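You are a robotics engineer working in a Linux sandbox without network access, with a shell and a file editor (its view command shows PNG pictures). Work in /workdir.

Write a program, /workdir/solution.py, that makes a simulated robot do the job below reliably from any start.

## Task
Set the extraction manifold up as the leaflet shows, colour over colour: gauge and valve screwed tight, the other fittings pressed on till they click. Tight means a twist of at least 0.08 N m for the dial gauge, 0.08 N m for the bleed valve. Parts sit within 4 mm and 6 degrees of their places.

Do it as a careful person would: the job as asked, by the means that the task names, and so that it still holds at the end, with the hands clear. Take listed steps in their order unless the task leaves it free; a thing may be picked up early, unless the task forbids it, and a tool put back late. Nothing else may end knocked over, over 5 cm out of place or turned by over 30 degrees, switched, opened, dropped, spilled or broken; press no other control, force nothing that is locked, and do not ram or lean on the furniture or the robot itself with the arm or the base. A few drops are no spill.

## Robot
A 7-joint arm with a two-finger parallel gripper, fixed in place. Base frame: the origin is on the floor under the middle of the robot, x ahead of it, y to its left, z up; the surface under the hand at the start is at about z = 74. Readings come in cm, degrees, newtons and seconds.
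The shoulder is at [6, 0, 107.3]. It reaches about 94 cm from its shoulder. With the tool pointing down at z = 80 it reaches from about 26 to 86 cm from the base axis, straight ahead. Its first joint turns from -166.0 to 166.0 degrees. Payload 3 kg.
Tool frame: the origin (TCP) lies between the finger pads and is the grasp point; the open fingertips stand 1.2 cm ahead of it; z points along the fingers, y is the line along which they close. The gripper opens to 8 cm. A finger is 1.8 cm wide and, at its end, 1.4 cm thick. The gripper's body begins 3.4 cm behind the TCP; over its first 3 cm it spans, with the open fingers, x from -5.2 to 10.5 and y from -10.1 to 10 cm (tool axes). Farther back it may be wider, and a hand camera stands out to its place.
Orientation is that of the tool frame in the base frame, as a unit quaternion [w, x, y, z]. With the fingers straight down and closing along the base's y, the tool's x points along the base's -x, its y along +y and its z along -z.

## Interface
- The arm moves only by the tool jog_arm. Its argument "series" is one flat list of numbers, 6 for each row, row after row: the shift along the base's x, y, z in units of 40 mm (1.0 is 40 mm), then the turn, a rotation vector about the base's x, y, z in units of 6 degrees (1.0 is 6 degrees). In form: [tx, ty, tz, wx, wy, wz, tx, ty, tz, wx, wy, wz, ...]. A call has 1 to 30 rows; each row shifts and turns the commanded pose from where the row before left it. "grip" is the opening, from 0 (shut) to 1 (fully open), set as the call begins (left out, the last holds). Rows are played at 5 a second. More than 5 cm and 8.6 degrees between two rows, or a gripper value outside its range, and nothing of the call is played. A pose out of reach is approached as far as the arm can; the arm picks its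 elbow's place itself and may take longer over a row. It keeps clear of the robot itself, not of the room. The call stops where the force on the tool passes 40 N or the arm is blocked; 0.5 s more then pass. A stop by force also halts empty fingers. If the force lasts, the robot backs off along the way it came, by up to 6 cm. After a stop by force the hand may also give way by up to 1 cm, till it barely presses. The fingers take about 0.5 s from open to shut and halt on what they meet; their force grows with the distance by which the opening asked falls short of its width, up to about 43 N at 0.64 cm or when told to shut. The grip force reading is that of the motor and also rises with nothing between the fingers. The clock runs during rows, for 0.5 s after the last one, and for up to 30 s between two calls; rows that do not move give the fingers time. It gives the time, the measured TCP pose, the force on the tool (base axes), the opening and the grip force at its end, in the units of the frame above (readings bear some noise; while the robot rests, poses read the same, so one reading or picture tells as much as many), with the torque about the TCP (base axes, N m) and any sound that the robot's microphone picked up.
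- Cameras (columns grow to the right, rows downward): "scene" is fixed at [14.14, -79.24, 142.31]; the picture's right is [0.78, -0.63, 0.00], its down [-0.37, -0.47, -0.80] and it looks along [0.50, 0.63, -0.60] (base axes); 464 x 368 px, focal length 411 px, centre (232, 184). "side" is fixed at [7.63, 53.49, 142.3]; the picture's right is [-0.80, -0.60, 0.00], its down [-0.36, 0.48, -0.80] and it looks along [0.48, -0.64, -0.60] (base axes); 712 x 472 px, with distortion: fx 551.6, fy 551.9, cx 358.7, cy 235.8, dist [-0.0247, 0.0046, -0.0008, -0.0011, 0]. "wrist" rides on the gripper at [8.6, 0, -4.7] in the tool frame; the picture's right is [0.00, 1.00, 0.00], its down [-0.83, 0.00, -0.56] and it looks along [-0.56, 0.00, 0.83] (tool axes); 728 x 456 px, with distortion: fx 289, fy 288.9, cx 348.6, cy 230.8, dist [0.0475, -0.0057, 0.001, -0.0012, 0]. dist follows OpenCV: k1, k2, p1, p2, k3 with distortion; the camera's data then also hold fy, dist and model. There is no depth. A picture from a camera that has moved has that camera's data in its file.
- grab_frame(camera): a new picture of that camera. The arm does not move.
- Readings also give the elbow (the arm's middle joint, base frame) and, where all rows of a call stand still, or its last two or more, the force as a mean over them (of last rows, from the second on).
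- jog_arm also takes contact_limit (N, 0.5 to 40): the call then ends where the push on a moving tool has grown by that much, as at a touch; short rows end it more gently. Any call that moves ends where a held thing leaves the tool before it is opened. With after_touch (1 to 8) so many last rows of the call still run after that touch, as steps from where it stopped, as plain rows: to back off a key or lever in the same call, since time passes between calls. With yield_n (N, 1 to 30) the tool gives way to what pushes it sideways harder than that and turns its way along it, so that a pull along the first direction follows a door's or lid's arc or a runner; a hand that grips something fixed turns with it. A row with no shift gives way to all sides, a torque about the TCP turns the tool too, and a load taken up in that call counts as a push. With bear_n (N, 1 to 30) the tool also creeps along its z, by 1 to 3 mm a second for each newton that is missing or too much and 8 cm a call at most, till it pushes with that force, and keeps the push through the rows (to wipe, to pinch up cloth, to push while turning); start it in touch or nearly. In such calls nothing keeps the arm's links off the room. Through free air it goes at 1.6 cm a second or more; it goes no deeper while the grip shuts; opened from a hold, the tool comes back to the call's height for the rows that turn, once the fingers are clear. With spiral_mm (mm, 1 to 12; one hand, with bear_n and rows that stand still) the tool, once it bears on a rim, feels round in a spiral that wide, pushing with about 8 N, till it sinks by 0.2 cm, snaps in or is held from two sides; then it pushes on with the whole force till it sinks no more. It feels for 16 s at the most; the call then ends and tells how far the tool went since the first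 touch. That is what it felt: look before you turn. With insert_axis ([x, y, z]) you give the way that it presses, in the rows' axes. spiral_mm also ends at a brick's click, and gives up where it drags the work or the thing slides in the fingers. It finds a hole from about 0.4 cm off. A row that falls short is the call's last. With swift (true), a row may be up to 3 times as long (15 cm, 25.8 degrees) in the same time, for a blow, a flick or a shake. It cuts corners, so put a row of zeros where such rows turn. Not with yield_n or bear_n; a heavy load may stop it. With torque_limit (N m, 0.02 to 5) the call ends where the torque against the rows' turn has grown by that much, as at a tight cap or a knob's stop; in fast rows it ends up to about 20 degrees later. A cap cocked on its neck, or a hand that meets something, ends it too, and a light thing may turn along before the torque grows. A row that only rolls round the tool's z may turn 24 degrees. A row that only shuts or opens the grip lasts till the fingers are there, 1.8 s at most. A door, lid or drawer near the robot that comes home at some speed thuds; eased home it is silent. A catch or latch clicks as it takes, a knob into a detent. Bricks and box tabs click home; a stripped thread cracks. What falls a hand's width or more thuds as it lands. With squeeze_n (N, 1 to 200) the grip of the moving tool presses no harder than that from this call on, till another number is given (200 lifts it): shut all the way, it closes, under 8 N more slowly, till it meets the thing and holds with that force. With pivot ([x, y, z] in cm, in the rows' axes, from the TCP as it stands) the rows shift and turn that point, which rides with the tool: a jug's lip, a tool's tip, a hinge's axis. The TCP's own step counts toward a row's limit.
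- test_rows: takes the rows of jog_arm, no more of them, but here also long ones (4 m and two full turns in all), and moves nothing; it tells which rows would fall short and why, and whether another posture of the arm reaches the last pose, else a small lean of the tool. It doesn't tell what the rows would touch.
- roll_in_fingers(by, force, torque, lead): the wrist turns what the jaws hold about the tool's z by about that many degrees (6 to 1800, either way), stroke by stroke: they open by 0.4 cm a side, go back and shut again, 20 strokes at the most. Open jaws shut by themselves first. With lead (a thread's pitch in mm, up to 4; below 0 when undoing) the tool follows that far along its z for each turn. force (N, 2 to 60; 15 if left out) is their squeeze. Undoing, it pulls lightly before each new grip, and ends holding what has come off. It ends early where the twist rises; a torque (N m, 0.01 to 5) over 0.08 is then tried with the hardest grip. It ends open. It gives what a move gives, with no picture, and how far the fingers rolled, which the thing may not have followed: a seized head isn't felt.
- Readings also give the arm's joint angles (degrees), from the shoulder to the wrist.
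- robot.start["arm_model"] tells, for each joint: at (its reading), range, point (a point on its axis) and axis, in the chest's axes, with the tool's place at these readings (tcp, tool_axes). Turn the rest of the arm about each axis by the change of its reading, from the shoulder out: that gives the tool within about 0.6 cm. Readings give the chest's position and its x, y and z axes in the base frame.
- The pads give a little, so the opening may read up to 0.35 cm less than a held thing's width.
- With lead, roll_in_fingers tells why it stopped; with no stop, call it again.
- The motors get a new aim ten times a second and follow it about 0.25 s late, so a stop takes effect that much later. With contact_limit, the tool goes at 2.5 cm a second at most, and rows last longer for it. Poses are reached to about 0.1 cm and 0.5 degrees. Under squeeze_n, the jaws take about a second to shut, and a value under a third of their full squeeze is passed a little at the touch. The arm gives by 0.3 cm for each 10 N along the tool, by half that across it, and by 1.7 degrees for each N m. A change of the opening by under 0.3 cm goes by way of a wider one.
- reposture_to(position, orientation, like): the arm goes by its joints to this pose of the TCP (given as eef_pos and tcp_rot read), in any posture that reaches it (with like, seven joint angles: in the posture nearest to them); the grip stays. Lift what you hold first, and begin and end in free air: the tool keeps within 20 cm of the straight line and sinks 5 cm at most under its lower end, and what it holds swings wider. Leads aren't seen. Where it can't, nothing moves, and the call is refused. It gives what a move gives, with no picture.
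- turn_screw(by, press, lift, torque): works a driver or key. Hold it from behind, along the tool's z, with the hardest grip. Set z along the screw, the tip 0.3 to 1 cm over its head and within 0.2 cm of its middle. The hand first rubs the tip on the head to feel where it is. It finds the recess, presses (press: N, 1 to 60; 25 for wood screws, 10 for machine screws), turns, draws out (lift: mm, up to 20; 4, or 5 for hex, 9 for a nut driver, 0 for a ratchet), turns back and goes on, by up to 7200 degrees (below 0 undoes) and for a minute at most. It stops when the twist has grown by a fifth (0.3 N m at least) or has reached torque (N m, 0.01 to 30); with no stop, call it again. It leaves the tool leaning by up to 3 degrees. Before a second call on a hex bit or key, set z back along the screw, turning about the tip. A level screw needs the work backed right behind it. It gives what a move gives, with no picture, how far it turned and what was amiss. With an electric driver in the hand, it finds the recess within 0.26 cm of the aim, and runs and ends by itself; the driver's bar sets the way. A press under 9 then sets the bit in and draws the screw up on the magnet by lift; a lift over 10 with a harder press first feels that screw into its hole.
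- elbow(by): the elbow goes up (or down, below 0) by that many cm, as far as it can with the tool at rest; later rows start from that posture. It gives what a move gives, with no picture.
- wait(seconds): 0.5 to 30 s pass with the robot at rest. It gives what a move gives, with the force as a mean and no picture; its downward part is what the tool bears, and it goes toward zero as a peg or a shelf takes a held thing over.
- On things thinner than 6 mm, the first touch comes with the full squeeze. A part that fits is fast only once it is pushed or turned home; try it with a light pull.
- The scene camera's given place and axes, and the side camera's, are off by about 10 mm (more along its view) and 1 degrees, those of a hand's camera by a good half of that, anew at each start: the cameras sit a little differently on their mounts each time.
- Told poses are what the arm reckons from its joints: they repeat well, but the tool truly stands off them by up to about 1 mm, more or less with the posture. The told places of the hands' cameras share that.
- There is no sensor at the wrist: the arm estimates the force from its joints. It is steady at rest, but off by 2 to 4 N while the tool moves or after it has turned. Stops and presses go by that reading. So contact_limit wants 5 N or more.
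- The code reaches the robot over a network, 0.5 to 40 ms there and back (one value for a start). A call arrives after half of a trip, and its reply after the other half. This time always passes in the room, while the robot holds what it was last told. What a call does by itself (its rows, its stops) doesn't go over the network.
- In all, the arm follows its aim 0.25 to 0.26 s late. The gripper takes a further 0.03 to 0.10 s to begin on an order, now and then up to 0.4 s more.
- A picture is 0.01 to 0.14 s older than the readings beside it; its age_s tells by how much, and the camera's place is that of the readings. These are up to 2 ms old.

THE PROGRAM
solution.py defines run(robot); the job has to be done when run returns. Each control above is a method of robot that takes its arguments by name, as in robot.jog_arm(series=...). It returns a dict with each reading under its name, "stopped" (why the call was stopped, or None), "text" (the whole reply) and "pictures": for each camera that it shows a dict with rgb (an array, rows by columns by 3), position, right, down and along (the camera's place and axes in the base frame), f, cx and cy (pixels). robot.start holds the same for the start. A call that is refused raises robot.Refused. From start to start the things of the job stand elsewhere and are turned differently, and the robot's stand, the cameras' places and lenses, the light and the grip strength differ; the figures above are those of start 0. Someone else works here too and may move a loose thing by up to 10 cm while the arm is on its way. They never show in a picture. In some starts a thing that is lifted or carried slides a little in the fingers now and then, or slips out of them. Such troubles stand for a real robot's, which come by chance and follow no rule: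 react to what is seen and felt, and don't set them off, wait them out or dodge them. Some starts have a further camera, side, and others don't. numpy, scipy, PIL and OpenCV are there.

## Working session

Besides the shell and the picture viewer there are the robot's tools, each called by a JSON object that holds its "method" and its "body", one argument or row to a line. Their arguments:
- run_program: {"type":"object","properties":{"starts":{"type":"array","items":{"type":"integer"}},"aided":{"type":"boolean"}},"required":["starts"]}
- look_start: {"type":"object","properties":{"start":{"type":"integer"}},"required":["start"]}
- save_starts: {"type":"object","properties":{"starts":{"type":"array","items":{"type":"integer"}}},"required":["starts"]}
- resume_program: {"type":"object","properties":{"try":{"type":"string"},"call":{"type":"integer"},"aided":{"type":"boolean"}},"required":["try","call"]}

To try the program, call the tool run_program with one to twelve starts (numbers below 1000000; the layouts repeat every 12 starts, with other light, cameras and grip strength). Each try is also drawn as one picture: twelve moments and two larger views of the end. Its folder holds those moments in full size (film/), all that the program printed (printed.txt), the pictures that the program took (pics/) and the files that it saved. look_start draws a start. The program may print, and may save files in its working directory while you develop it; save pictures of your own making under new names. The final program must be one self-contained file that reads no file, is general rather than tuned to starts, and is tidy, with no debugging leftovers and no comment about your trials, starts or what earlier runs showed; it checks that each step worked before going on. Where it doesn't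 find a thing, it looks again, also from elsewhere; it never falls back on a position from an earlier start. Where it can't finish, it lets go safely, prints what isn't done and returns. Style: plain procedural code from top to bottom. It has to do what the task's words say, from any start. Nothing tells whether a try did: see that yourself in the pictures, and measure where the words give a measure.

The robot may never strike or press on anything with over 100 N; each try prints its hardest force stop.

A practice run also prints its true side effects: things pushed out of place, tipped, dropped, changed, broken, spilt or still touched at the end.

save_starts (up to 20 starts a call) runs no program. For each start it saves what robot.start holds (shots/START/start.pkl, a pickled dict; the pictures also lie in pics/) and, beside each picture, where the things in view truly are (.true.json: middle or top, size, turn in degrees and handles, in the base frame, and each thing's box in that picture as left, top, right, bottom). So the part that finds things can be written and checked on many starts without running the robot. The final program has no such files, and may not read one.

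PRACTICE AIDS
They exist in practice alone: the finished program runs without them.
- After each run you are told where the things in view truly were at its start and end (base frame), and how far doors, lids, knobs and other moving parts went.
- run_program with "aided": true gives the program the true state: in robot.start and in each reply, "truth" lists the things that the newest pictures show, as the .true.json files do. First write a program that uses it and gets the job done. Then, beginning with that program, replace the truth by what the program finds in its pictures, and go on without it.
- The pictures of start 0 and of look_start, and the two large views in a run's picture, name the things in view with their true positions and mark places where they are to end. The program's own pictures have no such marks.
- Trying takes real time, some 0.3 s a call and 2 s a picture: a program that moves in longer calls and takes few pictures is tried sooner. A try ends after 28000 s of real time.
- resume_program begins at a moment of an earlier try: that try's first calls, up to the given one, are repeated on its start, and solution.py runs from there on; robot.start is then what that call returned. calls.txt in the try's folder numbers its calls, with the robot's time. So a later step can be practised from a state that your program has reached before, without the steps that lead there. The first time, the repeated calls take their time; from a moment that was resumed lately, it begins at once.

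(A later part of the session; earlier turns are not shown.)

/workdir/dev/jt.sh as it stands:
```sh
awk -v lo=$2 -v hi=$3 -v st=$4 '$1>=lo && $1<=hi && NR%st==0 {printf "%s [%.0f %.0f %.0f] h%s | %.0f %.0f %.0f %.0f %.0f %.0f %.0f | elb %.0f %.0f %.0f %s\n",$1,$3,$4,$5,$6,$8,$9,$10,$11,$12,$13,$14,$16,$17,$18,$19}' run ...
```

View /workdir/runs/054_start2008/film.png

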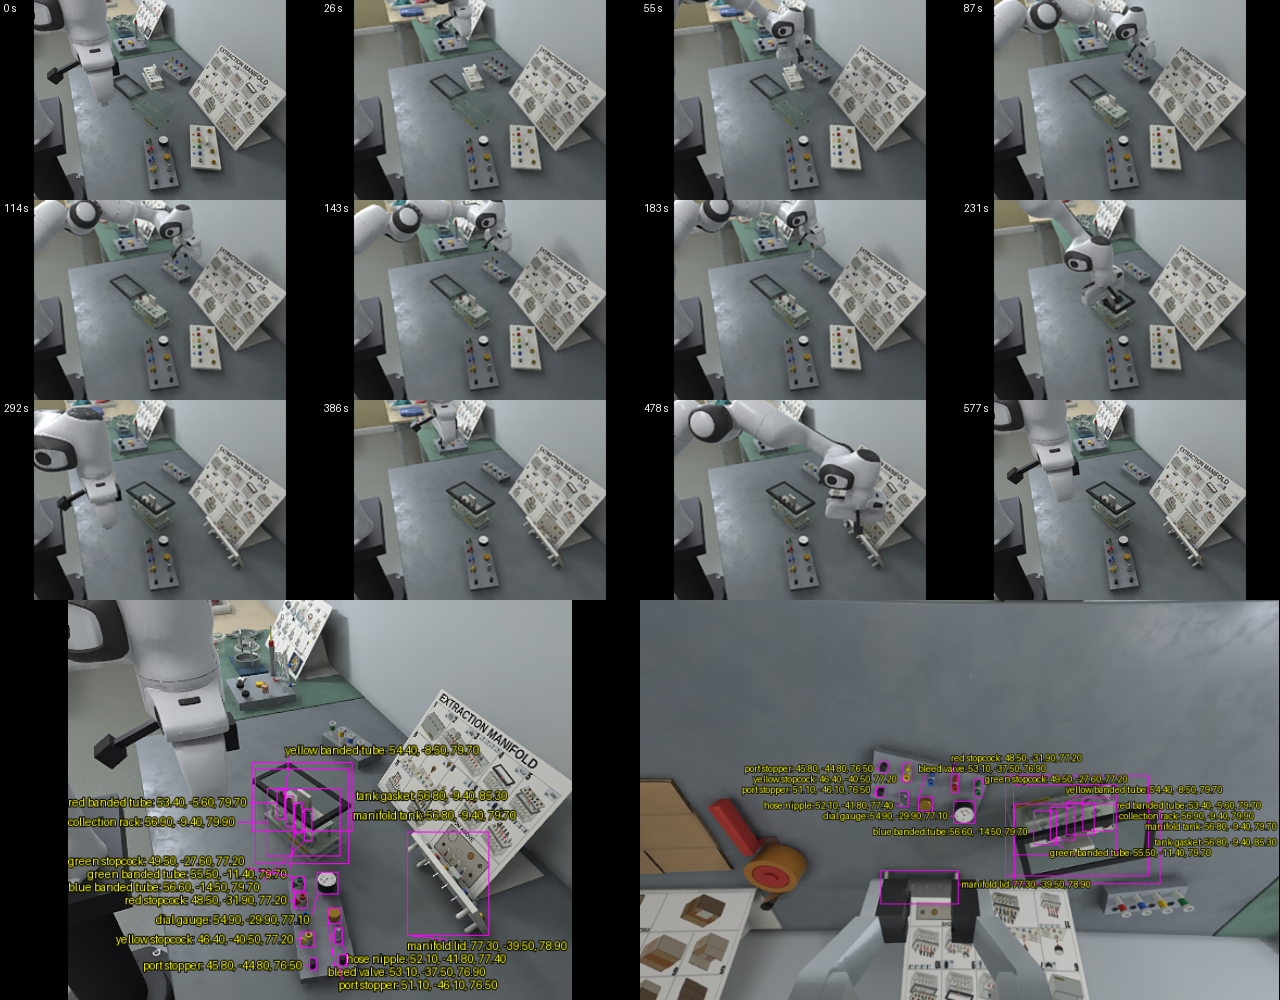

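```bash
cd /workdir && for d in runs/0{28,34,35,42,49,53,54}_*; do s=$(grep -h "slipped\|Stopped" $d/printed.txt 2>/dev/null | cut -c1-70 | tr '\n' ' '); [ -n "$s" ] && echo "$(basename $d): $s"; done; cat src/a_head.py src/b_models.py; head -3 runs/054_start2008/joints.txt
```

```text
028_start36: Trouble: the lid slipped out of the fingers. 
028_start37: Trouble: the gauge slipped out of the fingers. 
028_start43: Trouble: the gasket slipped out of the fingers. Stopped: the gasket could not be put in its place. Not done: gasket, l 
028_start45: Stopped: the rack could not be put in its place. Not done: rack, red t 
034_start53: Trouble: the gasket slipped out of the fingers. 
034_start54: Trouble: the gasket slipped out of the fingers. 
034_start57: Trouble: the gauge slipped out of the fingers. 
035_start63: Trouble: the right stopper slipped out of the fingers. 
035_start70: Trouble: the lid slipped out of the fingers. 
042_start1076: Trouble: the yellow stopcock slipped out of the fingers. Trouble: the yellow stopcock slipped out of the fingers. Trouble: the yellow stopcock slipped out of the fingers. Stopped: the green stopcock could not be put in its place. Not done: g 
042_start1077: Trouble: the lid slipped out of the fingers. Trouble: the valve slipped out of the fingers. Stopped: the valve could not be put in its place. Not done: valve, nip 
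049_start2011: Trouble: the rack slipped out of the fingers. 
054_start2008: Trouble: the lid slipped out of the fingers. Stopped: the lid could not be put in its place. Not done: lid, gauge,  
"""Sets up the extraction manifold as its leaflet shows.

Lengths are in cm and angles in degrees. Every thing is described by a few boxes and
upright cylinders, whose outlines are fitted to the pictures of the wrist camera.
"""
from itertools import chain, product
from types import SimpleNamespace as Record

import cv2
import numpy as np
from scipy.linalg import block_diag
from scipy.ndimage import distance_transform_edt
from scipy.optimize import linear_sum_assignment
from scipy.spatial.transform import Rotation

# ---------------------------------------------------------------- what the things look like

PAINT = dict(table=(92, 97, 100), white=(185, 185, 176), red=(160, 36, 32), yellow=(160, 130, 22),
             green=(32, 110, 55), blue=(40, 82, 165), brass=(125, 90, 18), grey=(105, 110, 116),
             black=(36, 36, 37), shade=(60, 62, 58), steel=(112, 114, 118), tray=(106, 111, 116),
             label=(170, 145, 25), colour=(100, 100, 70), vague=(0, 0, 0), glass=(0, 0, 0))
PAINTS = list(PAINT)  # glass hides nothing; edges that border on something vague are not used
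RGB = np.array(list(PAINT.values()), float)
COLOURS = ("red", "yellow", "green", "blue")


def box(x, y, z0, z1, length, width, paint, fit=1):
    """An upright box. With fit=0 it hides things and is in the way, but its edges are not looked for."""
    return [0, x, y, z0, z1, length / 2, width / 2, PAINTS.index(paint), fit]


def rod(x, y, z0, z1, diameter, paint, fit=1):
    return [1, x, y, z0, z1, diameter / 2, diameter / 2, PAINTS.index(paint), fit]


def spot(x, y, z, diameter, paint, fit=1):
    return rod(x, y, z, z + 0.01, diameter, paint, fit)


def frame(z0, z1, length, width, bar, paint, fit=1):
    return ([box(0, j * (width - bar) / 2, z0, z1, length, bar, paint, fit) for j in (-1, 1)]
            + [box(i * (length - bar) / 2, 0, z0, z1, bar, width - 2 * bar, paint, fit) for i in (-1, 1)])


# A thing's x runs along its length, to the right as the leaflet shows it; y points to its back.
ROW_Y = -2.0
ROW_X = dict(zip(COLOURS, (-4.8, -1.6, 1.6, 4.8)))
CORNERS = ((-1, -1), (1, -1), (1, 1), (-1, 1))

TANK = frame(0, 11.4, 21.0, 10.5, 0.85, "glass", 0) + [box(5.5, -5.26, 1.8, 3.0, 6.95, 0.02, "label")]
TANK += [spot(8.8 * i, 3.6 * j, 0.04, 1.44, "black") for i, j in CORNERS]

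RACK = [box(0, 0, 0, 0.3, 18.7, 8.2, "white"), box(0, -0.08, 4.2, 4.65, 16.0, 7.0, "white"),
        box(0, -2, 0.4, 1.1, 13.0, 2.8, "white", 0), box(0, 1.35, 4.65, 9.75, 4.4, 0.9, "white", 0)]
RACK += [rod(7.3 * i, 2.8 * j, 0.4, 4.2, 0.8, "white", 0) for i, j in CORNERS]
RACK += [spot(x, -0.38, 4.68, 0.95, c) for c, x in ROW_X.items()]
RACK += [spot(x, ROW_Y, 4.65, 1.75, "shade") for x in ROW_X.values()]

GASKET = frame(0.6, 1.05, 21.8, 11.3, 1.3, "black") + frame(0, 0.6, 21.8, 11.3, 0.3, "black")
LYING_GASKET = GASKET[:4] + frame(0, 0.6, 21.8, 11.3, 0.3, "black", 0) + frame(0, 0.01, 22.3, 11.8, 1.75, "vague", 0)

LID = [box(0, 0, 2.65, 3.77, 21.38, 10.88, "white"), box(-1.1, 1.0, 3.8, 6.0, 3.2, 1.0, "white", 0)]
LID += [rod(8.9 * i, 3.65 * j, 0, 2.6, 0.9, "white", 0) for i, j in CORNERS]
LID += [spot(x, -4.2, 3.81, 0.95, c) for c, x in ROW_X.items()]
LID += [rod(x, ROW_Y, 3.8, 4.6, 1.41, c) for c, x in ROW_X.items()]
LID += [rod(x, ROW_Y, 3.8, 4.6, 1.41, "grey") for x in (-8.0, 8.0)]
LID += [rod(-7.2, 2.8, 3.8, 4.6, 1.85, "brass"), rod(3.4, 2.8, 3.8, 4.6, 1.65, "brass"),
        rod(8.4, 2.8, 3.8, 4.6, 1.55, "brass")]

TRAY = [box(0, 0, 0, 2.0, 21.6, 10.0, "tray"), box(0, 0, 0, 0.01, 22.1, 10.5, "vague", 0)]
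TRAY += [spot(x, -2.7, 2.0, 0.5, "black") for x in (-8.8, -4.4, 0, 4.4, 8.8)]
TRAY += [spot(x, 2.7, 2.0, width, "black") for x, width in ((-7.8, 1.0), (0, 0.8), (4.4, 0.7), (8.8, 0.5))]
STAND = [box(0, 0, 0, 3.1, 18.05, 9.05, "tray"), box(0, 0, 0, 0.01, 18.55, 9.55, "vague", 0)]
STAND += [spot(x, y, 3.1, 1.75, "black") for x in (-6.6, -2.2, 2.2, 6.6) for y in (-2.4, 2.4)]
LEAFLET = [box(0, 0.1, 0, 30.0, 42.0, 0.2, "white")]
LEAFLET_LEAN = 28

# The small parts have their origin at their lower tip.
GAUGE = [rod(0, 0, 0, 1.8, 1.0, "brass", 0), rod(0, 0, 1.77, 3.75, 4.07, "black"), spot(0, 0, 3.8, 3.7, "white")]
VALVE = [rod(0, 0, 0, 0.8, 0.7, "brass", 0), rod(0, 0, 0.8, 2.1, 1.25, "brass"), rod(0, 0, 2.1, 3.3, 2.4, "brass")]
NIPPLE = [rod(0, 0, 0, 0.7, 0.55, "brass"), rod(0, 0, 0.7, 2.1, 1.4, "steel"), rod(0, 0, 2.1, 4.3, 0.8, "steel")]
STOPPER = [rod(0, 0, 0, 0.7, 0.4, "black"), rod(0, 0, 0.7, 2.3, 1.22, "black")]


def stopcock(colour):
    plug = [box(0, -0.22, 1.98 - h, 1.98 + h, width, 1.88, colour, 0) for width, h in ((0.82, 0.22), (0.5, 0.4))]
    return [rod(0, 0, 0, 0.7, 0.4, "steel", 0), rod(0, 0, 0.7, 2.98, 1.15, "steel", 0),
            rod(0, 0, 2.98, 3.79, 1.18, colour), box(0, -1.36, 1.02, 2.95, 0.4, 0.56, colour)] + plug


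def tube(colour):
    return [rod(0, 0, 6.32, 7.92, 1.6, colour), spot(0, 0, 7.92, 1.6, "shade", 0),
            rod(0, 0, 0, 8.6, 1.6, "glass", 0), spot(0, 0, 4.4, 2.2, "vague", 0)]


def cartridge(colour):
    return [rod(0, 0, 0, 0.8, 0.4, "white"), rod(0, 0, 0.8, 4.57, 1.5, "white"), rod(0, 0, 4.57, 6.14, 1.5, colour),
            rod(0, 0, 6.14, 6.8, 1.5, "white"), rod(0, 0, 6.8, 7.0, 2.1, "white")]


1 jog_arm 46.03 -23.98 104.98 28 | 11.1 -16.4 -40.3 135.6 -12.5 57.7 -21.2 | 4.2 -5.8 139.4 
3 jog_arm 63.56 -35.21 94.58 1 | 0.1 35.3 -37.9 95.5 24.9 57.7 -18.3 | 29.61 -5.0 129.29 
5 jog_arm 68.01 -30.86 90.98 -59 | 17.2 45.4 -49.6 97.5 30.9 47.1 41.4 | 33.0 1.79 125.72 
```

```bash
cd /workdir && cat src/c_geom.py src/d_fit.py src/e_search.py
```

```text
# ---------------------------------------------------------------- poses and cameras

DOWN = np.diag([-1.0, 1.0, -1.0])


def turn(axis, degrees):
    return Rotation.from_euler(axis, degrees, degrees=True).as_matrix()


def pose(p=(0, 0, 0), rot=np.eye(3)):
    m = np.eye(4)
    m[:3, :3], m[:3, 3] = rot, p
    return m


def flat_pose(x, y, z, yaw=0.0):
    return pose((x, y, z), turn("z", yaw))


def raised(m, height):
    return pose((0, 0, height)) @ m


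def spun(m, degrees):
    return m @ flat_pose(0, 0, 0, degrees)


def step_pose(six):
    return pose(six[:3], Rotation.from_rotvec(six[3:], degrees=True).as_matrix())


def difference(a, b):
    """Shift and turn that lead from pose a to pose b, in a's axes."""
    m = inverse(a) @ b
    return np.r_[m[:3, 3], Rotation.from_matrix(m[:3, :3]).as_rotvec(degrees=True)]


def close(a, b, distance, angle):
    change = difference(a, b)
    return np.linalg.norm(change[:3]) < distance and np.linalg.norm(change[3:]) < angle


def inverse(m):
    return pose(-m[:3, :3].T @ m[:3, 3], m[:3, :3].T)


def apply(m, points):
    return np.asarray(points, float) @ m[:3, :3].T + m[:3, 3]


def yaw_of(m):
    return np.degrees(np.arctan2(m[1, 0], m[0, 0]))


def tilt_of(m):
    return np.degrees(np.arccos(np.clip(m[2, 2], -1, 1)))


def wrap(degrees):
    return (degrees + 180) % 360 - 180


def project(view, points):
    """Pixels of points that are given in the camera's axes."""
    depth = np.maximum(points[..., 2], 0.5)
    x, y = np.clip(points[..., 0] / depth, -1.8, 1.8), np.clip(points[..., 1] / depth, -1.8, 1.8)
    k1, k2, p1, p2, k3 = view.dist
    r2 = x * x + y * y
    scale = 1 + r2 * (k1 + r2 * (k2 + r2 * k3))
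    u = x * scale + 2 * p1 * x * y + p2 * (r2 + 2 * x * x)
    v = y * scale + 2 * p2 * x * y + p1 * (r2 + 2 * y * y)
    return np.stack([u * view.focal[0] + view.centre[0], v * view.focal[1] + view.centre[1]], -1)


def sample(image, pixels):
    pixels = pixels.astype(np.float32)
    return cv2.remap(image, pixels[..., 0], pixels[..., 1], cv2.INTER_LINEAR, borderMode=cv2.BORDER_CONSTANT)


# mount: the wrist camera's place in the tool's frame, as the robot tells it; correction: what that is off by.
MOUNT = pose((8.58, 0.02, -4.68), turn("y", -34.25) @ turn("z", 90))
rig = Record(mount=MOUNT, correction=np.eye(4), gain=None)


def make_view(picture, tool, opening):
    """A picture with its camera's data, toned so that the bench always has the same grey."""
    axes = Rotation.from_matrix(np.c_[picture["right"], picture["down"], picture["along"]]).as_matrix()
    image = cv2.GaussianBlur(picture["rgb"].astype(np.float32), (0, 0), 0.7)
    if rig.gain is None:
        rig.gain = (RGB[0] / np.median(image[:len(image) * 2 // 3], (0, 1))).astype(np.float32)
    told = pose(picture["position"], axes)
    return Record(image=image * rig.gain, told=told, mount=inverse(tool) @ told, offset=np.eye(4), opening=opening,
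                  focal=(picture["f"], picture.get("fy", picture["f"])), centre=(picture["cx"], picture["cy"]),
                  dist=np.array(picture.get("dist", np.zeros(5)), float))


def camera_of(view):
    return view.told @ rig.correction @ view.offset


def tool_of(view):
    return view.told @ inverse(rig.mount)


def pixels_of(view, points):
    return project(view, apply(inverse(camera_of(view)), points))


def rays_of(view, pixels):
    lens = np.array([[view.focal[0], 0, view.centre[0]], [0, view.focal[1], view.centre[1]], [0, 0, 1]])
    flat = cv2.undistortPoints(np.reshape(pixels, (-1, 1, 2)).astype(float), lens, view.dist)[:, 0]
    rays = np.c_[flat, np.ones(len(flat))] @ camera_of(view)[:3, :3].T
    return rays / np.linalg.norm(rays, axis=1, keepdims=True)


# ---------------------------------------------------------------- fitting outlines to pictures

def make_thing(name, solids, where=None, slack=None):
    """slack: how far the pose may differ from where it is expected (three shifts, three turns).
    base: the thing that it rests on or in, if it is not loose. near: the spot above which it left the fingers.
    astray: whether a part is neither where it was laid out nor fast in its place."""
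    solids = np.array(solids, float)
    return Record(name=name, solids=solids, pose=where, slack=slack, base=None, near=None, astray=False,
                  lean=np.eye(4), big=solids[:, 5].max() > 5)


def slack_about(m, slack):
    """Slack that is given in another frame, as rows of motions of a thing whose pose in that frame is m."""
    motions = np.diag(np.array(slack, float))
    shifts = motions[:, :3] + np.cross(np.radians(motions[:, 3:]), m[:3, 3])
    return np.c_[shifts @ m[:3, :3], motions[:, 3:] @ m[:3, :3]]


def corners_of(thing):
    """The eight corners of the box round each solid, in the base frame."""
    return apply(thing.pose, [[(x + i * hx, y + j * hy, z) for i, j in CORNERS for z in (z0, z1)]
                              for _, x, y, z0, z1, hx, hy, _, _ in thing.solids])


def fingers_in(view):
    half = view.opening / 2
    solids = []
    for side in (-1, 1):
        solids += [box(0, side * (half + 0.7), -1.2, 1.35, 2.1, 1.6, "vague", 0),
                   box(0, side * (half + 1.3), -2.4, -0.4, 2.3, 2.3, "vague", 0),
                   box(0, side * (half + 1.7), -4.5, -2.4, 2.5, 2.6, "vague", 0)]
    return make_thing("fingers", solids, tool_of(view))


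def cast(things, eye, rays):
    """For each ray the distance, the paint and the upward facing of the first solid that it meets."""
    best = np.full(len(rays), np.inf)
    paint, top = np.zeros(len(rays), int), np.ones(len(rays), bool)
    for thing in things:
        s = thing.solids[thing.solids[:, 7] != PAINTS.index("glass")]
        o = apply(inverse(thing.pose), eye)
        d = rays @ thing.pose[:3, :3] + 1e-12
        dx, dy, dz = d[:, :1], d[:, 1:2], d[:, 2:]
        ox, oy = o[0] - s[:, 1], o[1] - s[:, 2]
        z0, z1 = (s[:, 3] - o[2]) / dz, (s[:, 4] - o[2]) / dz
        x0, x1, y0, y1 = (-s[:, 5] - ox) / dx, (s[:, 5] - ox) / dx, (-s[:, 6] - oy) / dy, (s[:, 6] - oy) / dy
        a, b = dx * dx + dy * dy, dx * ox + dy * oy
        square = b * b - a * (ox * ox + oy * oy - s[:, 5] ** 2)
        root = np.sqrt(np.maximum(square, 0))
        is_rod = s[:, 0] == 1
        enter = np.where(is_rod, (-b - root) / a, np.maximum(np.minimum(x0, x1), np.minimum(y0, y1)))
        leave = np.where(is_rod, (-b + root) / a, np.minimum(np.maximum(x0, x1), np.maximum(y0, y1)))
        near = np.maximum(enter, np.minimum(z0, z1))
        near[(near >= np.minimum(leave, np.maximum(z0, z1))) | (near < 0)] = np.inf
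        first = near.argmin(1)
        rows = np.arange(len(rays))
        closer = near[rows, first] < best
        best[closer] = near[rows, first][closer]
        paint[closer] = s[first, 7][closer]
        top[closer] = (near[rows, first] > enter[rows, first])[closer]
    return best, paint, top


def outline(solids, eye, spacing):
    """Points and directions along the edges of the solids, with each point's solid."""
    points, directions, owners = [], [], []

    def line(a, b, owner):
        n = int(np.clip(np.linalg.norm(b - a) / spacing, 0, 30))
        points.append(a + np.outer((np.arange(n) + 0.5) / max(n, 1), b - a))
        directions.append(np.tile((b - a) / np.linalg.norm(b - a), (n, 1)))
        owners.append(np.full(n, owner))

    for i, (is_rod, x, y, z0, z1, hx, hy, _, fit) in enumerate(solids):
        if not fit:
            continue
        levels = (z0, z1) if z1 - z0 > 0.05 else (z1,)
        if is_rod:
            n = int(np.clip(2 * np.pi * hx / spacing, 12, 48))
            c, s = np.cos(np.arange(n) * 2 * np.pi / n), np.sin(np.arange(n) * 2 * np.pi / n)
            for z in levels:
                points.append(np.c_[x + hx * c, y + hx * s, np.full(n, z)])
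                directions.append(np.c_[-s, c, np.zeros(n)])
                owners.append(np.full(n, i))
            away = np.hypot(eye[0] - x, eye[1] - y)
            angles = np.arctan2(eye[1] - y, eye[0] - x) + np.array([-1, 1]) * np.arccos(min(1, hx / (away + 1e-9)))
            uprights = np.c_[x + hx * np.cos(angles), y + hx * np.sin(angles)]
        else:
            uprights = np.array(CORNERS) * (hx, hy) + (x, y)
            for z in levels:
                for k in range(4):
                    line(np.r_[uprights[k - 1], z], np.r_[uprights[k], z], i)
        for corner in uprights:
            line(np.r_[corner, z0], np.r_[corner, z1], i)
    return np.vstack(points), np.vstack(directions), np.concatenate(owners)


def visible_edges(view, thing, scene):
    """The points of the thing's outline that the view shows, and the change of colour across each
    (zero for steel against grey, which may be the lighter or the darker)."""
    camera = camera_of(view)
    to_camera = inverse(camera) @ thing.pose
    eye = inverse(to_camera)[:3, 3]
    points, directions, owners = outline(thing.solids, eye, 4 * np.linalg.norm(eye) / view.focal[0])
    seen = apply(to_camera, points)
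    pixels = project(view, seen)
    size = np.array(view.image.shape[1::-1])
    keep = (seen[:, 2] > 3) & (pixels > 6).all(1) & (pixels < size - 7).all(1)
    points, directions, owners, seen = points[keep], directions[keep], owners[keep], seen[keep]
    distance = np.linalg.norm(seen, axis=1)
    rays = seen / distance[:, None]
    along = directions @ to_camera[:3, :3].T
    across = np.cross(rays, along)
    across /= np.linalg.norm(across, axis=1, keepdims=True) + 1e-9
    probes = np.vstack([rays + across * k / view.focal[0] for k in (-2.2, -0.3, 0.3, 2.2)])
    others = [other for other in scene if other is not thing and other.pose is not None]
    depth, paint, top = (a.reshape(4, -1) for a in cast(
        [thing, fingers_in(view)] + others, camera[:3, 3], probes @ camera[:3, :3].T))
    colour = RGB[paint] * np.where(top, 1.0, 0.8)[..., None]
    change = colour[2] - colour[1]
    shiny = (paint[1:3] == PAINTS.index("steel")).any(0) & (np.linalg.norm(change, axis=1) < 60)
    keep = (abs(np.minimum(depth[1], depth[2]) - distance) < 0.4) & (shiny | (np.linalg.norm(change, axis=1) > 12))
    change[shiny] = 0
    keep &= (paint[0] == paint[1]) & (paint[2] == paint[3]) & (paint != PAINTS.index("vague")).all(0)
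    keep &= (paint[1] != paint[2]) | (paint[1] == PAINTS.index("tray"))
    pixels = project(view, seen)
    tangent = project(view, seen + 0.01 * along) - pixels
    normal = np.c_[-tangent[:, 1], tangent[:, 0]] / (np.linalg.norm(tangent, axis=1, keepdims=True) + 1e-12)
    normal *= np.sign(((project(view, seen + 0.01 * across) - pixels) * normal).sum(1, keepdims=True))
    return Record(view=view, thing=thing, points=points[keep], normal=normal[keep], change=change[keep],
                  owners=owners[keep], found=pixels[keep])


def search_edges(edges, reach):
    """Looks across each edge point, up to reach pixels either way, for its change of colour."""
    view, normal = edges.view, edges.normal
    pixels = edges.found
    steps = np.arange(-reach - 1.5, reach + 1.6, 0.5)
    line = pixels[:, None] + steps[None, :, None] * normal[:, None]
    tangent = np.c_[normal[:, 1], -normal[:, 0]][:, None]
    profile = sum(sample(view.image, line + k * tangent) for k in (-1, 0, 1)) / 3
    slope = profile[:, 4:] - profile[:, :-4]
    contrast = np.linalg.norm(edges.change, axis=1)
    steepness = np.linalg.norm(slope, axis=2) + 1e-6
    match = np.maximum((slope * edges.change[:, None]).sum(2) / (contrast[:, None] + 1e-6), 0) ** 2 / steepness
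    match, contrast = np.where(contrast[:, None] > 0, match, steepness), np.where(contrast > 0, contrast, 20)
    offsets = steps[2:-2]
    peak = (match[:, 1:-1] >= match[:, :-2]) & (match[:, 1:-1] > match[:, 2:])
    merit = np.minimum(match[:, 1:-1], contrast[:, None]) * peak * np.exp(-0.5 * (offsets[1:-1] / reach) ** 2)
    k, rows = merit.argmax(1) + 1, np.arange(len(pixels))
    before, at, after = match[rows, k - 1], match[rows, k], match[rows, k + 1]
    shift = offsets[k] + 0.25 * np.clip((before - after) / (before - 2 * at + after - 1e-9), -1, 1)
    edges.found = pixels + shift[:, None] * normal
    edges.trust = (merit.max(1) > 0) * (at > 3 + 0.1 * contrast) * np.clip(at / 25, 0.2, 1)


def edge_errors(edges):
    """Pixels by which each edge point is off, and their change with the thing's and the camera's pose."""
    view = edges.view
    to_camera = inverse(camera_of(view)) @ edges.thing.pose
    seen = apply(to_camera, edges.points)
    error = ((project(view, seen) - edges.found) * edges.normal).sum(1)
    push = np.c_[edges.normal, -(edges.normal * seen[:, :2]).sum(1) / seen[:, 2]] * view.focal[0] / seen[:, 2:]
    own = push @ to_camera[:3, :3]
    return (error, np.c_[own, np.radians(np.cross(edges.points, own))],
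            -np.c_[push, np.radians(np.cross(seen, push))])


def fit(things, views, scene=(), reaches=(8, 5, 3, 2), calibrate=False):
    """Moves the things till their outlines lie on the pictures; with calibrate, the camera's mount too."""
    scene = list(things) + [other for other in scene if all(other is not thing for thing in things)]
    expected = [thing.pose for thing in things]
    slack = [thing.slack for thing in things]
    if calibrate:
        slack += [(2, 2, 2, 2, 2, 2)] + [(0.03, 0.03, 0.03, 0.05, 0.05, 0.05)] * len(views)
    motions = block_diag(*[np.diag(s) if np.ndim(s) == 1 else s for s in slack])
    prior = np.linalg.inv(motions.T @ motions)
    for reach in reaches:
        groups = [(i, j, visible_edges(view, thing, scene))
                  for i, thing in enumerate(things) for j, view in enumerate(views)]
        groups = [group for group in groups if len(group[2].points) > 3]
        for _, _, edges in groups:
            search_edges(edges, reach)
        for _ in range(4):
            state = [difference(a, thing.pose) for a, thing in zip(expected, things)]
            if calibrate:
                state += [difference(np.eye(4), m) for m in [rig.correction] + [view.offset for view in views]]
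            normal, pull = prior.copy(), -prior @ np.ravel(state)
            for i, j, edges in groups:
                error, by_thing, by_camera = edge_errors(edges)
                blocks = [i, len(things), len(things) + 1 + j] if calibrate else [i]
                columns = np.ravel([range(6 * b, 6 * b + 6) for b in blocks])
                slopes = np.hstack([by_thing, by_camera, by_camera][:len(blocks)])
                weight = edges.trust / (1 + (error / (0.3 * reach)) ** 2) ** 2
                normal[np.ix_(columns, columns)] += slopes.T @ (slopes * weight[:, None])
                pull[columns] -= slopes.T @ (weight * error)
            steps = [step_pose(six) for six in np.linalg.solve(normal, pull).reshape(-1, 6)]
            for thing, step in zip(things, steps):
                thing.pose = thing.pose @ step
            if calibrate:
                rig.correction = rig.correction @ steps[len(things)]
                for view, step in zip(views, steps[len(things) + 1:]):
                    view.offset = view.offset @ step
    return [edges for _, _, edges in groups]


def support_of(edges):
    """The share of the edge points that were found in place, in the direction where it is smallest."""
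    error, slopes, _ = edge_errors(edges)
    telling = slopes[:, :3] ** 2
    good = (abs(error) < 1.2) & (edges.trust > 0)
    spare = 0.05 * telling.sum() + 3 * telling.max()
    return min((telling[good].sum(0) + spare * good.mean()) / (telling.sum(0) + spare)) * min(1, good.sum() / 15)


# ---------------------------------------------------------------- searching a picture for a thing

CELL = 0.4


def ramp(values, low, high):
    return np.clip((values - low) / (high - low), 0, 1)


def likeness(view, paint):
    """For each pixel of the view, how much it looks like the paint (0 to 1)."""
    if paint == "colour":
        return np.max([likeness(view, colour) for colour in COLOURS], 0)
    if paint == "steel":
        slopes = [cv2.Sobel(view.image.mean(2), cv2.CV_32F, *order) / 8 for order in ((1, 0), (0, 1))]
        return ramp(cv2.GaussianBlur(np.minimum(np.hypot(*slopes), 6), (0, 0), 2.5), 0.8, 3)
    tone = np.log((view.image + 10) / (RGB[0] + 10)).astype(np.float32)
    light = tone.mean(2)
    hue = tone - light[..., None]
    strength = np.linalg.norm(hue, axis=2)
    if paint == "white":
        return ramp(light, 0.1, 0.45) * ramp(strength, 0.35, 0.2)
    if paint in ("black", "shade"):
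        return ramp(light, 0.1, -0.6) * ramp(strength, 0.35, 0.2)
    wanted = np.log((np.array(PAINT[paint]) + 10) / (RGB[0] + 10))
    wanted = (wanted - wanted.mean()).astype(np.float32)
    wanted /= np.linalg.norm(wanted)
    return ramp(strength, 0.1, 0.45) * ramp(hue @ wanted / (strength + 1e-6), 0.75, 0.92)


def spread(points, count):
    """So many of the points, as far from one another as may be."""
    chosen, distance = [], np.full(len(points), np.inf)
    for _ in range(count):
        chosen.append(points[distance.argmax()])
        distance = np.minimum(distance, np.linalg.norm(points - chosen[-1], axis=1))
    return np.array(chosen)


def marks_of(things):
    """For each telling paint of the things: points that have it, and points close by that have not."""
    eye = np.array([0.0, -25.0, 45.0])
    across, up = np.meshgrid(np.arange(-0.55, 0.55, 0.004), np.arange(0.3, 1.15, 0.004))
    rays = np.stack([across, up, -np.ones_like(up)], -1).reshape(-1, 3)
    rays /= np.linalg.norm(rays, axis=1, keepdims=True)
    depth, paints, _ = cast(things, eye, rays)
    marks, telling = [], sorted(set(PAINTS[k] for k in paints) - {"table", "tray", "grey", "steel", "vague"})
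    for paint in telling:
        has = paints == PAINTS.index(paint)
        within = distance_transform_edt(has.reshape(up.shape)).ravel()
        gap, nearest = distance_transform_edt(~has.reshape(up.shape), return_indices=True)
        points = eye + rays * depth.reshape(up.shape)[tuple(nearest)].reshape(-1, 1)
        groups = points[(within >= min(2, within.max())) & (within < 5)], points[abs(gap.ravel() - 3.5) < 1]
        marks.append([paint] + [spread(group, max(16, 80 // len(telling))) for group in groups])
    return marks


def uncovered(view, things, paints=set(PAINTS) - {"glass"}):
    """1 for the pixels that no solid of the things with one of these paints covers, else 0."""
    mask = np.ones(view.image.shape[:2], np.float32)
    for thing in things:
        for solid, corners in zip(thing.solids, corners_of(thing)):
            if PAINTS[int(solid[7])] in paints:
                cv2.fillConvexPoly(mask, cv2.convexHull(np.round(pixels_of(view, corners)).astype(np.int32)), 0)
    return mask


def search(view, marks, level, area, yaws, mask, most=3):
    """The flat poses at this level that suit the marks best, each with its score (1 at the most)."""
    rim = int(max(np.hypot(*outer[:, :2].T).max() for _, _, outer in marks) / CELL) + 4
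    xs, ys = (np.arange(low - rim * CELL, high + rim * CELL, CELL) for low, high in zip(*area))
    ground = np.stack(np.meshgrid(xs, ys, [0.0], indexing="ij"), -1)[:, :, 0]
    layers, pixels, terms = {}, {}, []
    for paint, inner, outer in marks:
        looks = likeness(view, paint) * mask
        for points, sign in ((inner, 1), (outer, -1)):
            for point in points:
                z = round(2 * point[2]) / 2
                if z not in pixels:
                    pixels[z] = pixels_of(view, ground + (0, 0, level + z))
                if (paint, z) not in layers:
                    layers[paint, z] = cv2.GaussianBlur(sample(looks, pixels[z]), (0, 0), 0.6)
                terms.append((point, layers[paint, z], np.float32(sign / len(points) / len(marks))))
    nx, ny = len(xs) - 2 * rim, len(ys) - 2 * rim
    best, best_yaw = np.full((nx, ny), -1.0), np.zeros((nx, ny))
    for yaw in yaws:
        shifts = np.round(apply(flat_pose(0, 0, 0, yaw), [term[0] for term in terms]) / CELL).astype(int) + rim
        score = sum(weight * layer[i:i + nx, j:j + ny] for (i, j, _), (_, layer, weight) in zip(shifts, terms))
        best_yaw[score > best] = yaw
        best = np.maximum(best, score)
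    found = []
    for _ in range(most):
        i, j = np.unravel_index(best.argmax(), best.shape)
        found.append((best[i, j], flat_pose(xs[rim + i], ys[rim + j], level, best_yaw[i, j])))
        best[max(i - 4, 0):i + 5, max(j - 4, 0):j + 5] = -1
    return found
```

```bash
cd /workdir && bash dev/jt.sh 054_start2008 158 172 1; ls runs/054_start2008/pics | sed -n 60,75p; sed -n 163,168p runs/054_start2008/calls.txt | cut -c1-300; cat dev/pics.py; cat dev/inject.py
```

```text
159 [71 -38 83] h91 | -3 62 -42 71 42 62 -112 | elb 36 -7 117 
160 [71 -38 79] h91 | -4 66 -41 70 44 60 -112 | elb 37 -7 114 
161 [71 -38 79] h91 | -4 66 -41 70 44 60 -112 | elb 37 -7 114 
162 [71 -38 82] h91 | -3 63 -42 71 43 61 -112 | elb 37 -7 116 
164 [71 -38 87] h91 | -1 59 -45 72 42 65 -112 | elb 36 -6 118 
165 [65 -25 94] h105 | 21 35 -50 105 33 56 -127 | elb 29 2 130 
166 [62 -25 100] h22 | 26 48 -67 88 31 88 -44 | elb 32 5 126 
168 [34 -35 118] h45 | 67 35 -131 124 26 82 -74 | elb 17 10 136 
169 [34 -35 118] h45 | -2 -29 -40 124 -18 79 -35 | elb -4 -5 138 
170 [64 -27 100] h113 | 11 20 -35 110 -10 46 -105 | elb 24 -1 135 
172 [64 -23 100] h-70 | 17 34 -54 96 44 80 41 | elb 29 0 131 
092_wrist.png
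096_wrist.json
096_wrist.png
098_wrist.json
098_wrist.png
104_wrist.json
104_wrist.png
109_wrist.json
109_wrist.png
111_wrist.json
111_wrist.png
117_wrist.json
117_wrist.png
120_wrist.json
120_wrist.png
123_wrist.json
163 257.9 s grab_frame
164 259.2 s jog_arm
165 261.3 s jog_arm
166 264.6 s jog_arm
167 264.6 s grab_frame
168 267.4 s jog_arm
import sys,cv2,glob,numpy as np
# usage: pics.py RUN scale x0,y0,x1,y1 n...
run,k=sys.argv[1],float(sys.argv[2]); x0,y0,x1,y1=map(int,sys.argv[3].split(','))
ims=[]
for n in sys.argv[4:]:
    im=cv2.imread(f'runs/{run}/pics/{int(n):03d}_wrist.png')[y0:y1,x0:x1][::-1,::-1]
    im=cv2.resize(np.clip(im*1.2,0,255).astype(np.uint8),None,fx=k,fy=k,interpolation=cv2.INTER_CUBIC); cv2.putText(im,n,(4,16),0,0.55,(0,255,255),1); ims.append(im)
c=max(1,1500//ims[0].shape[1])
while len(ims)%c: ims.append(0*ims[0])
cv2.imwrite('o.png',np.vstack([np.hstack(ims[i:i+c]) for i in range(0,len(ims),c)]))


# ---- development: deliberate drops in the middle of a move, and going on after a failed step
import random as _random
_DROP=Record(rng=None,at=None,count={},plan=lambda name,k,rng: rng.uniform(0.7,6) if k==0 and rng.random()<(0.4 if 'tube' in name else 0.25) else None)
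_pick=pick
def pick(step,grasp):
    name=step.part.name
    if _DROP.rng is None: _DROP.rng=_random.Random(int(world.things[0].pose[0,3]*100000))
    k=_DROP.count.get(name,0); _DROP.count[name]=k+1
    _DROP.delay=_DROP.plan(name,k,_DROP.rng); _DROP.at=None
    return _pick(step,grasp)
class _Dropper:
    def __init__(s,r): s.r=r; s.start=r.start; s.Refused=r.Refused
    def __getattr__(s,k): return getattr(s.r,k)
    def jog_arm(s,series,**kw):
        if arm.held and getattr(_DROP,'delay',None) is not None and 'snap' not in arm.told:
            if _DROP.at is None: _DROP.at=_S.t+_DROP.delay
            n=len(series)//6; k=int(max(0,(_DROP.at-_S.t)*5))
            if k<n:
                L(' * DROP',arm.held.name,round(_DROP.delay,1)); _DROP.delay=None
                if k: s.r.jog_arm(series=series[:6*k],**kw)
                s.r.jog_arm(series=(series[6*k:]+[0.0]*18)[:18],grip=min(1,(arm.opening+1.0)/8))
                r=dict(s.r.jog_arm(series=REST[0]*4,grip=0,squeeze_n=200)); r['stopped']='the held thing left the tool'
                return r
        return s.r.jog_arm(series=series,**kw)
def run(robot):
    t0=_time.process_time(); _run(_Dropper(_Proxy(robot))); L('end cpu',_time.process_time()-t0)
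_attempt=attempt
def attempt(step):
    try: return _attempt(step)
    except Trouble as e:
        step.fails=getattr(step,'fails',0)+(3 if 'nowhere' in str(e) else 1)
        if step.fails>6: step.stuck=True
        raise
_mount=mount
_SKIPPED=[]
def mount(step):
    if 'cartridge' in step.part.name and step.part.name.split()[0]+' stopcock' in _SKIPPED: return
    try: _mount(step)
    except Trouble as e:
        if step.big: raise
        print('SKIP',step.part.name); L(' * SKIP',step.part.name); _SKIPPED.append(step.part.name)
        withdraw(step,arm.aim)
        if arm.held: arm.held=None; set_fingers(8)
        step.part.base=step.part.pose=None; world.things=[t for t in world.things if t is not step.part]
```

```bash
cd /workdir && python3 dev/pics.py 054_start2008 1 0,0,728,456 163 167 171 173
```

```text
[ WARN:0@0.015] global loadsave.cpp:275 findDecoder imread_('runs/054_start2008/pics/163_wrist.png'): can't open/read file: check file path/integrity
Traceback (most recent call last):
  File "/workdir/dev/pics.py", line 6, in <module>
    im=cv2.imread(f'runs/{run}/pics/{int(n):03d}_wrist.png')[y0:y1,x0:x1][::-1,::-1]
       ~~~~~~~~~~~~~~~~~~~~~~~~~~~~~~~~~~~~~~~~~~~~~~~~~~~~~^^^^^^^^^^^^^
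TypeError: 'NoneType' object is not subscriptable
```

View /workdir/o.png

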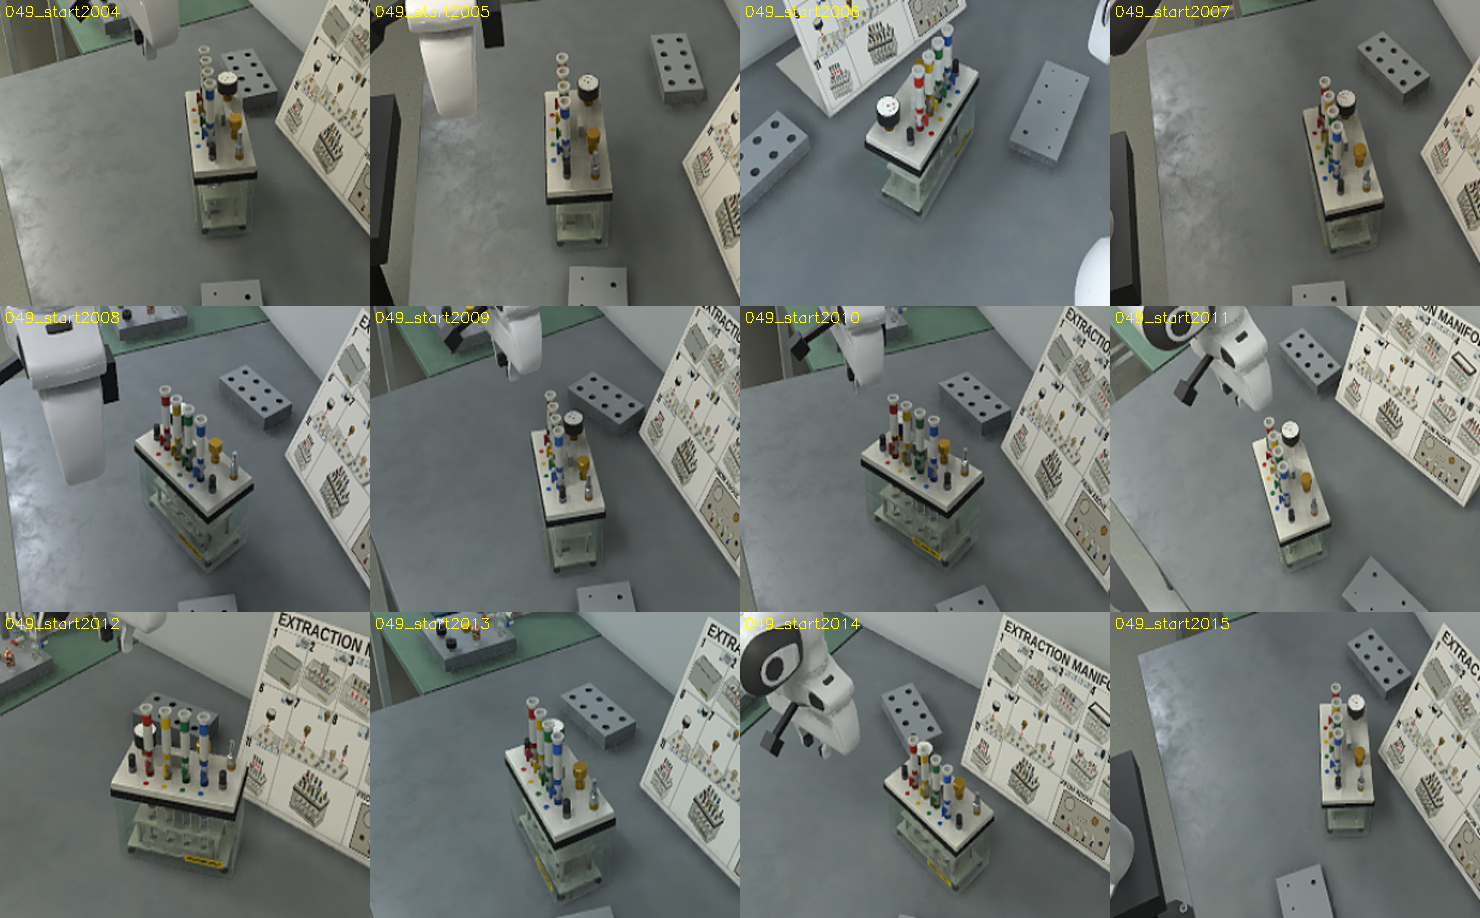

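```bash
cd /workdir && ls runs/054_start2008/pics | grep png | tr '\n' ' '; ls runs/054_start2008/film; df -h . | tail -1; du -sh runs
```

```text
000_scene.png 000_side.png 000_wrist.png 002_wrist.png 004_wrist.png 007_wrist.png 009_wrist.png 012_wrist.png 014_wrist.png 016_wrist.png 019_wrist.png 022_wrist.png 025_wrist.png 028_wrist.png 031_wrist.png 033_wrist.png 035_wrist.png 041_wrist.png 046_wrist.png 050_wrist.png 057_wrist.png 059_wrist.png 062_wrist.png 068_wrist.png 072_wrist.png 074_wrist.png 080_wrist.png 084_wrist.png 086_wrist.png 092_wrist.png 096_wrist.png 098_wrist.png 104_wrist.png 109_wrist.png 111_wrist.png 117_wrist.png 120_wrist.png 123_wrist.png 128_wrist.png 132_wrist.png 134_wrist.png 139_wrist.png 143_wrist.png 145_wrist.png 151_wrist.png 154_wrist.png 159_wrist.png 161_wrist.png 167_wrist.png 171_wrist.png 181_wrist.png 184_wrist.png 186_wrist.png 188_wrist.png 194_wrist.png 198_wrist.png 203_wrist.png 205_wrist.png 207_wrist.png 209_wrist.png 211_wrist.png 214_wrist.png 218_wrist.png 220_wrist.png 223_wrist.png 225_wrist.png 227_wrist.png 229_wrist.png 231_wrist.png 234_wrist.png 236_wrist.png 238_wrist.png 240_wrist.png 242_wrist.png 244_wrist.png 247_wrist.png 249_wrist.png 251_wrist.png 253_wrist.png 255_wrist.png 257_wrist.png 259_wrist.png 262_wrist.png 264_wrist.png 266_wrist.png 270_wrist.png 272_wrist.png 275_wrist.png 277_wrist.png 279_wrist.png 281_wrist.png 283_wrist.png 285_wrist.png 287_wrist.png 290_wrist.png 292_wrist.png 294_wrist.png 296_wrist.png 298_wrist.png 300_wrist.png 302_wrist.png 305_wrist.png 307_wrist.png 309_wrist.png 311_wrist.png 313_wrist.png 315_wrist.png 317_wrist.png 319_wrist.png 324_wrist.png 326_wrist.png 328_wrist.png 330_wrist.png 332_wrist.png 334_wrist.png 337_wrist.png 339_wrist.png 341_wrist.png 343_wrist.png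 345_wrist.png 347_wrist.png 349_wrist.png 351_wrist.png 353_wrist.png 356_wrist.png 358_wrist.png 360_wrist.png 362_wrist.png 364_wrist.png 366_wrist.png 368_wrist.png 370_wrist.png 372_wrist.png 377_wrist.png 379_wrist.png 381_wrist.png 383_wrist.png 385_wrist.png 387_wrist.png 389_wrist.png 391_wrist.png 394_wrist.png 396_wrist.png 398_wrist.png 400_wrist.png 402_wrist.png 00_0s.png
01_26s.png
02_55s.png
03_87s.png
04_114s.png
05_143s.png
06_183s.png
07_231s.png
08_292s.png
09_386s.png
10_478s.png
11_577s.png
/dev/vda        252G  9.5G   72G  12% /
7.3G	runs
```

```bash
cd /workdir && python3 dev/pics.py 054_start2008 1 0,0,728,456 194 198 203 205; cat dev/lib.py; cat dev/seq.py
```

```text
import glob, pickle, json, sys
_src=''.join(open(f).read() for f in sorted(glob.glob('/workdir/src/*.py')))
exec(compile(_src,'solution','exec'),globals())
np.set_printoptions(precision=3,suppress=True,linewidth=220)
def overlay(view,groups,k=2,crop=True,pad=15):
    im=np.clip(view.image[...,::-1]*1.15,0,255).astype(np.uint8)
    im=cv2.resize(im,None,fx=k,fy=k,interpolation=cv2.INTER_CUBIC); allp=[]
    for e in groups:
        if e.view is not view: continue
        px=project(view,apply(inverse(camera_of(view))@e.thing.pose,e.points)); err=edge_errors(e)[0]; allp.append(px)
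        for p,r,t in zip(px,err,e.trust):
            c=(255,0,255) if t==0 else (0,255,0) if abs(r)<0.6 else (0,255,255) if abs(r)<1.2 else (0,0,255)
            cv2.circle(im,tuple(np.round(((p+.5)*k-.5)*16).astype(int)),16,c,-1,cv2.LINE_AA,4)
    if crop and allp:
        a=np.vstack(allp); x0,y0=np.maximum((a.min(0)-pad)*k,0).astype(int); x1,y1=((a.max(0)+pad)*k).astype(int); im=im[y0:y1,x0:x1]
    return np.ascontiguousarray(im[::-1,::-1])
def sheet(ims,fn,width=1500,labels=None):
    rows=[[]]; w=0
    for i,im in enumerate(ims):
        im=np.ascontiguousarray(im[:,:width])
        if labels: cv2.putText(im,str(labels[i]),(4,16),0,0.5,(0,255,255),1)
        if w+im.shape[1]>width: rows.append([]); w=0
        rows[-1].append(im); w+=im.shape[1]
    out=[]
    for r in rows:
        h=max(i.shape[0] for i in r); c=np.zeros((h,width,3),np.uint8); x=0
        for i in r: c[:i.shape[0],x:x+i.shape[1]]=i; x+=i.shape[1]
        out.append(c)
    cv2.imwrite(fn,np.vstack(out))
def refine_dims(groups,name_filter=None):
    """least-squares change of each solid's dims, for each model"""
    acc={}
    for e in groups:
        err,by,_=edge_errors(e); g=by[:,:3]; key=e.thing.name.split(':')[0]
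        for i in np.unique(e.owners):
            m=e.owners==i; s=e.thing.solids[i]; P=e.points[m]; G=g[m]
            a=(P[:,0]-s[1])/s[5]; b=(P[:,1]-s[2])/s[6]; t=(P[:,2]-s[3])/(s[4]-s[3])
            if s[0]==1: J=np.c_[G[:,0],G[:,1],G[:,2]*(1-t),G[:,2]*t,(G[:,0]*a+G[:,1]*b)/2,0*a]
            else: J=np.c_[G[:,0],G[:,1],G[:,2]*(1-t),G[:,2]*t,G[:,0]*a/2,G[:,1]*b/2]
            acc.setdefault((key,i),[s,[],[],[]]); A=acc[(key,i)]; A[1].append(J); A[2].append(err[m]); A[3].append(e.trust[m])
    for (key,i),(s,J,r,t) in acc.items():
        if name_filter and key not in name_filter: continue
        J=np.vstack(J); r=np.concatenate(r); t=np.concatenate(t); x=np.zeros(6)
        for it in range(10):
            w=t/(1+((r+J@x)/0.7)**2)**2; x=-np.linalg.solve(J.T@(J*w[:,None])+np.eye(6)*10,J.T@(w*r))
        cur=np.r_[s[1:5],2*s[5],2*s[6]]
        print(f'{key:10s}{i:3d} {PAINTS[int(s[7])]:7s} n={len(r):4d} ok={(t>0).mean():.2f}',(cur+x).round(2),' d',x.round(2),' rms',np.sqrt((w*(r+J@x)**2).sum()/(w.sum()+1e-9)).round(2))
def load_pic(fn):
    d=json.load(open(fn+'.json')); d['rgb']=cv2.imread(fn+'.png')[...,::-1]; return d
STEPS={}
def states(run):
    out={}; f=open(f'runs/{run}/states.pkl','rb')
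    try:
        while 1: n,s=pickle.load(f); out[n]=s
    except EOFError: return out
def restore(run,n,S=None):
    S=S or states(run); s=S[n]; fn=sorted(glob.glob(f'runs/{run}/pics/*_wrist.png'),key=lambda f:int(f.split('/')[-1].split('_')[0]))[1+list(S).index(n)][:-4]; world.things=[]; steps=leaflet_steps(); STEPS.update({s.part.name:s for s in steps}); T={t.name:t for t in world.things}
    for k,(p,sl,b) in s['things'].items(): T[k].pose,T[k].slot,T[k].base=p,sl,T.get(b)
    for k in s.get('astray',()): T[k].astray=True
    arm.held=T.get(s['held']); arm.hold=s['hold']; rig.correction=s['corr']; rig.gain=s['gain']; world.level=s['level']
    rig.mount=s.get('mount',MOUNT)
    return make_view(load_pic(fn),np.eye(4),s['opening']),T,s['truth']
def show_fit(thing,view,slack=None,k=3,where=None,**kw):
    trial=make_thing(thing.name,solids_of(thing),thing.pose if where is None else where,thing.slack if slack is None else slack)
    g=fit([trial],[view],others(thing,*contents(thing)),**kw)
    print(thing.name,round(support_of(g[0]),2) if g else None,difference(thing.pose,trial.pose))
    return overlay(view,g,k)
import sys,glob,json,numpy as np
run=sys.argv[1]; lo,hi=int(sys.argv[2]),int(sys.argv[3])
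L=[l.split() for l in open(f'runs/{run}/calls.txt')]; T=[0]+[float(l[1]) for l in L]
fs=sorted(glob.glob(f'runs/{run}/pics/*_wrist.json'),key=lambda f:int(f.split('/')[-1].split('_')[0]))[1:]
k=0; acc=[]
for i,l in enumerate(L):
    if l[3]=='grab_frame':
        d=json.load(open(fs[k])); 
        R=np.c_[d['right'],d['down'],d['along']]; z=R@[0,-0.563,0.8265]; x=R@[0,-0.8265,-0.563]
        tcp=np.array(d['position'])-8.58*x+4.68*z
        if lo<=i+1<=hi: print(i+1,f't={T[i+1]:.0f}',fs[k].split('/')[-1][:3],tcp.round(1),'lean',round(np.degrees(np.arccos(min(1,-z[2])))),' '.join(acc))
        k+=1; acc=[]
    else: acc.append(f"{'R' if l[3][0]=='r' else ''}{T[i+1]-T[i]:.1f}")
```

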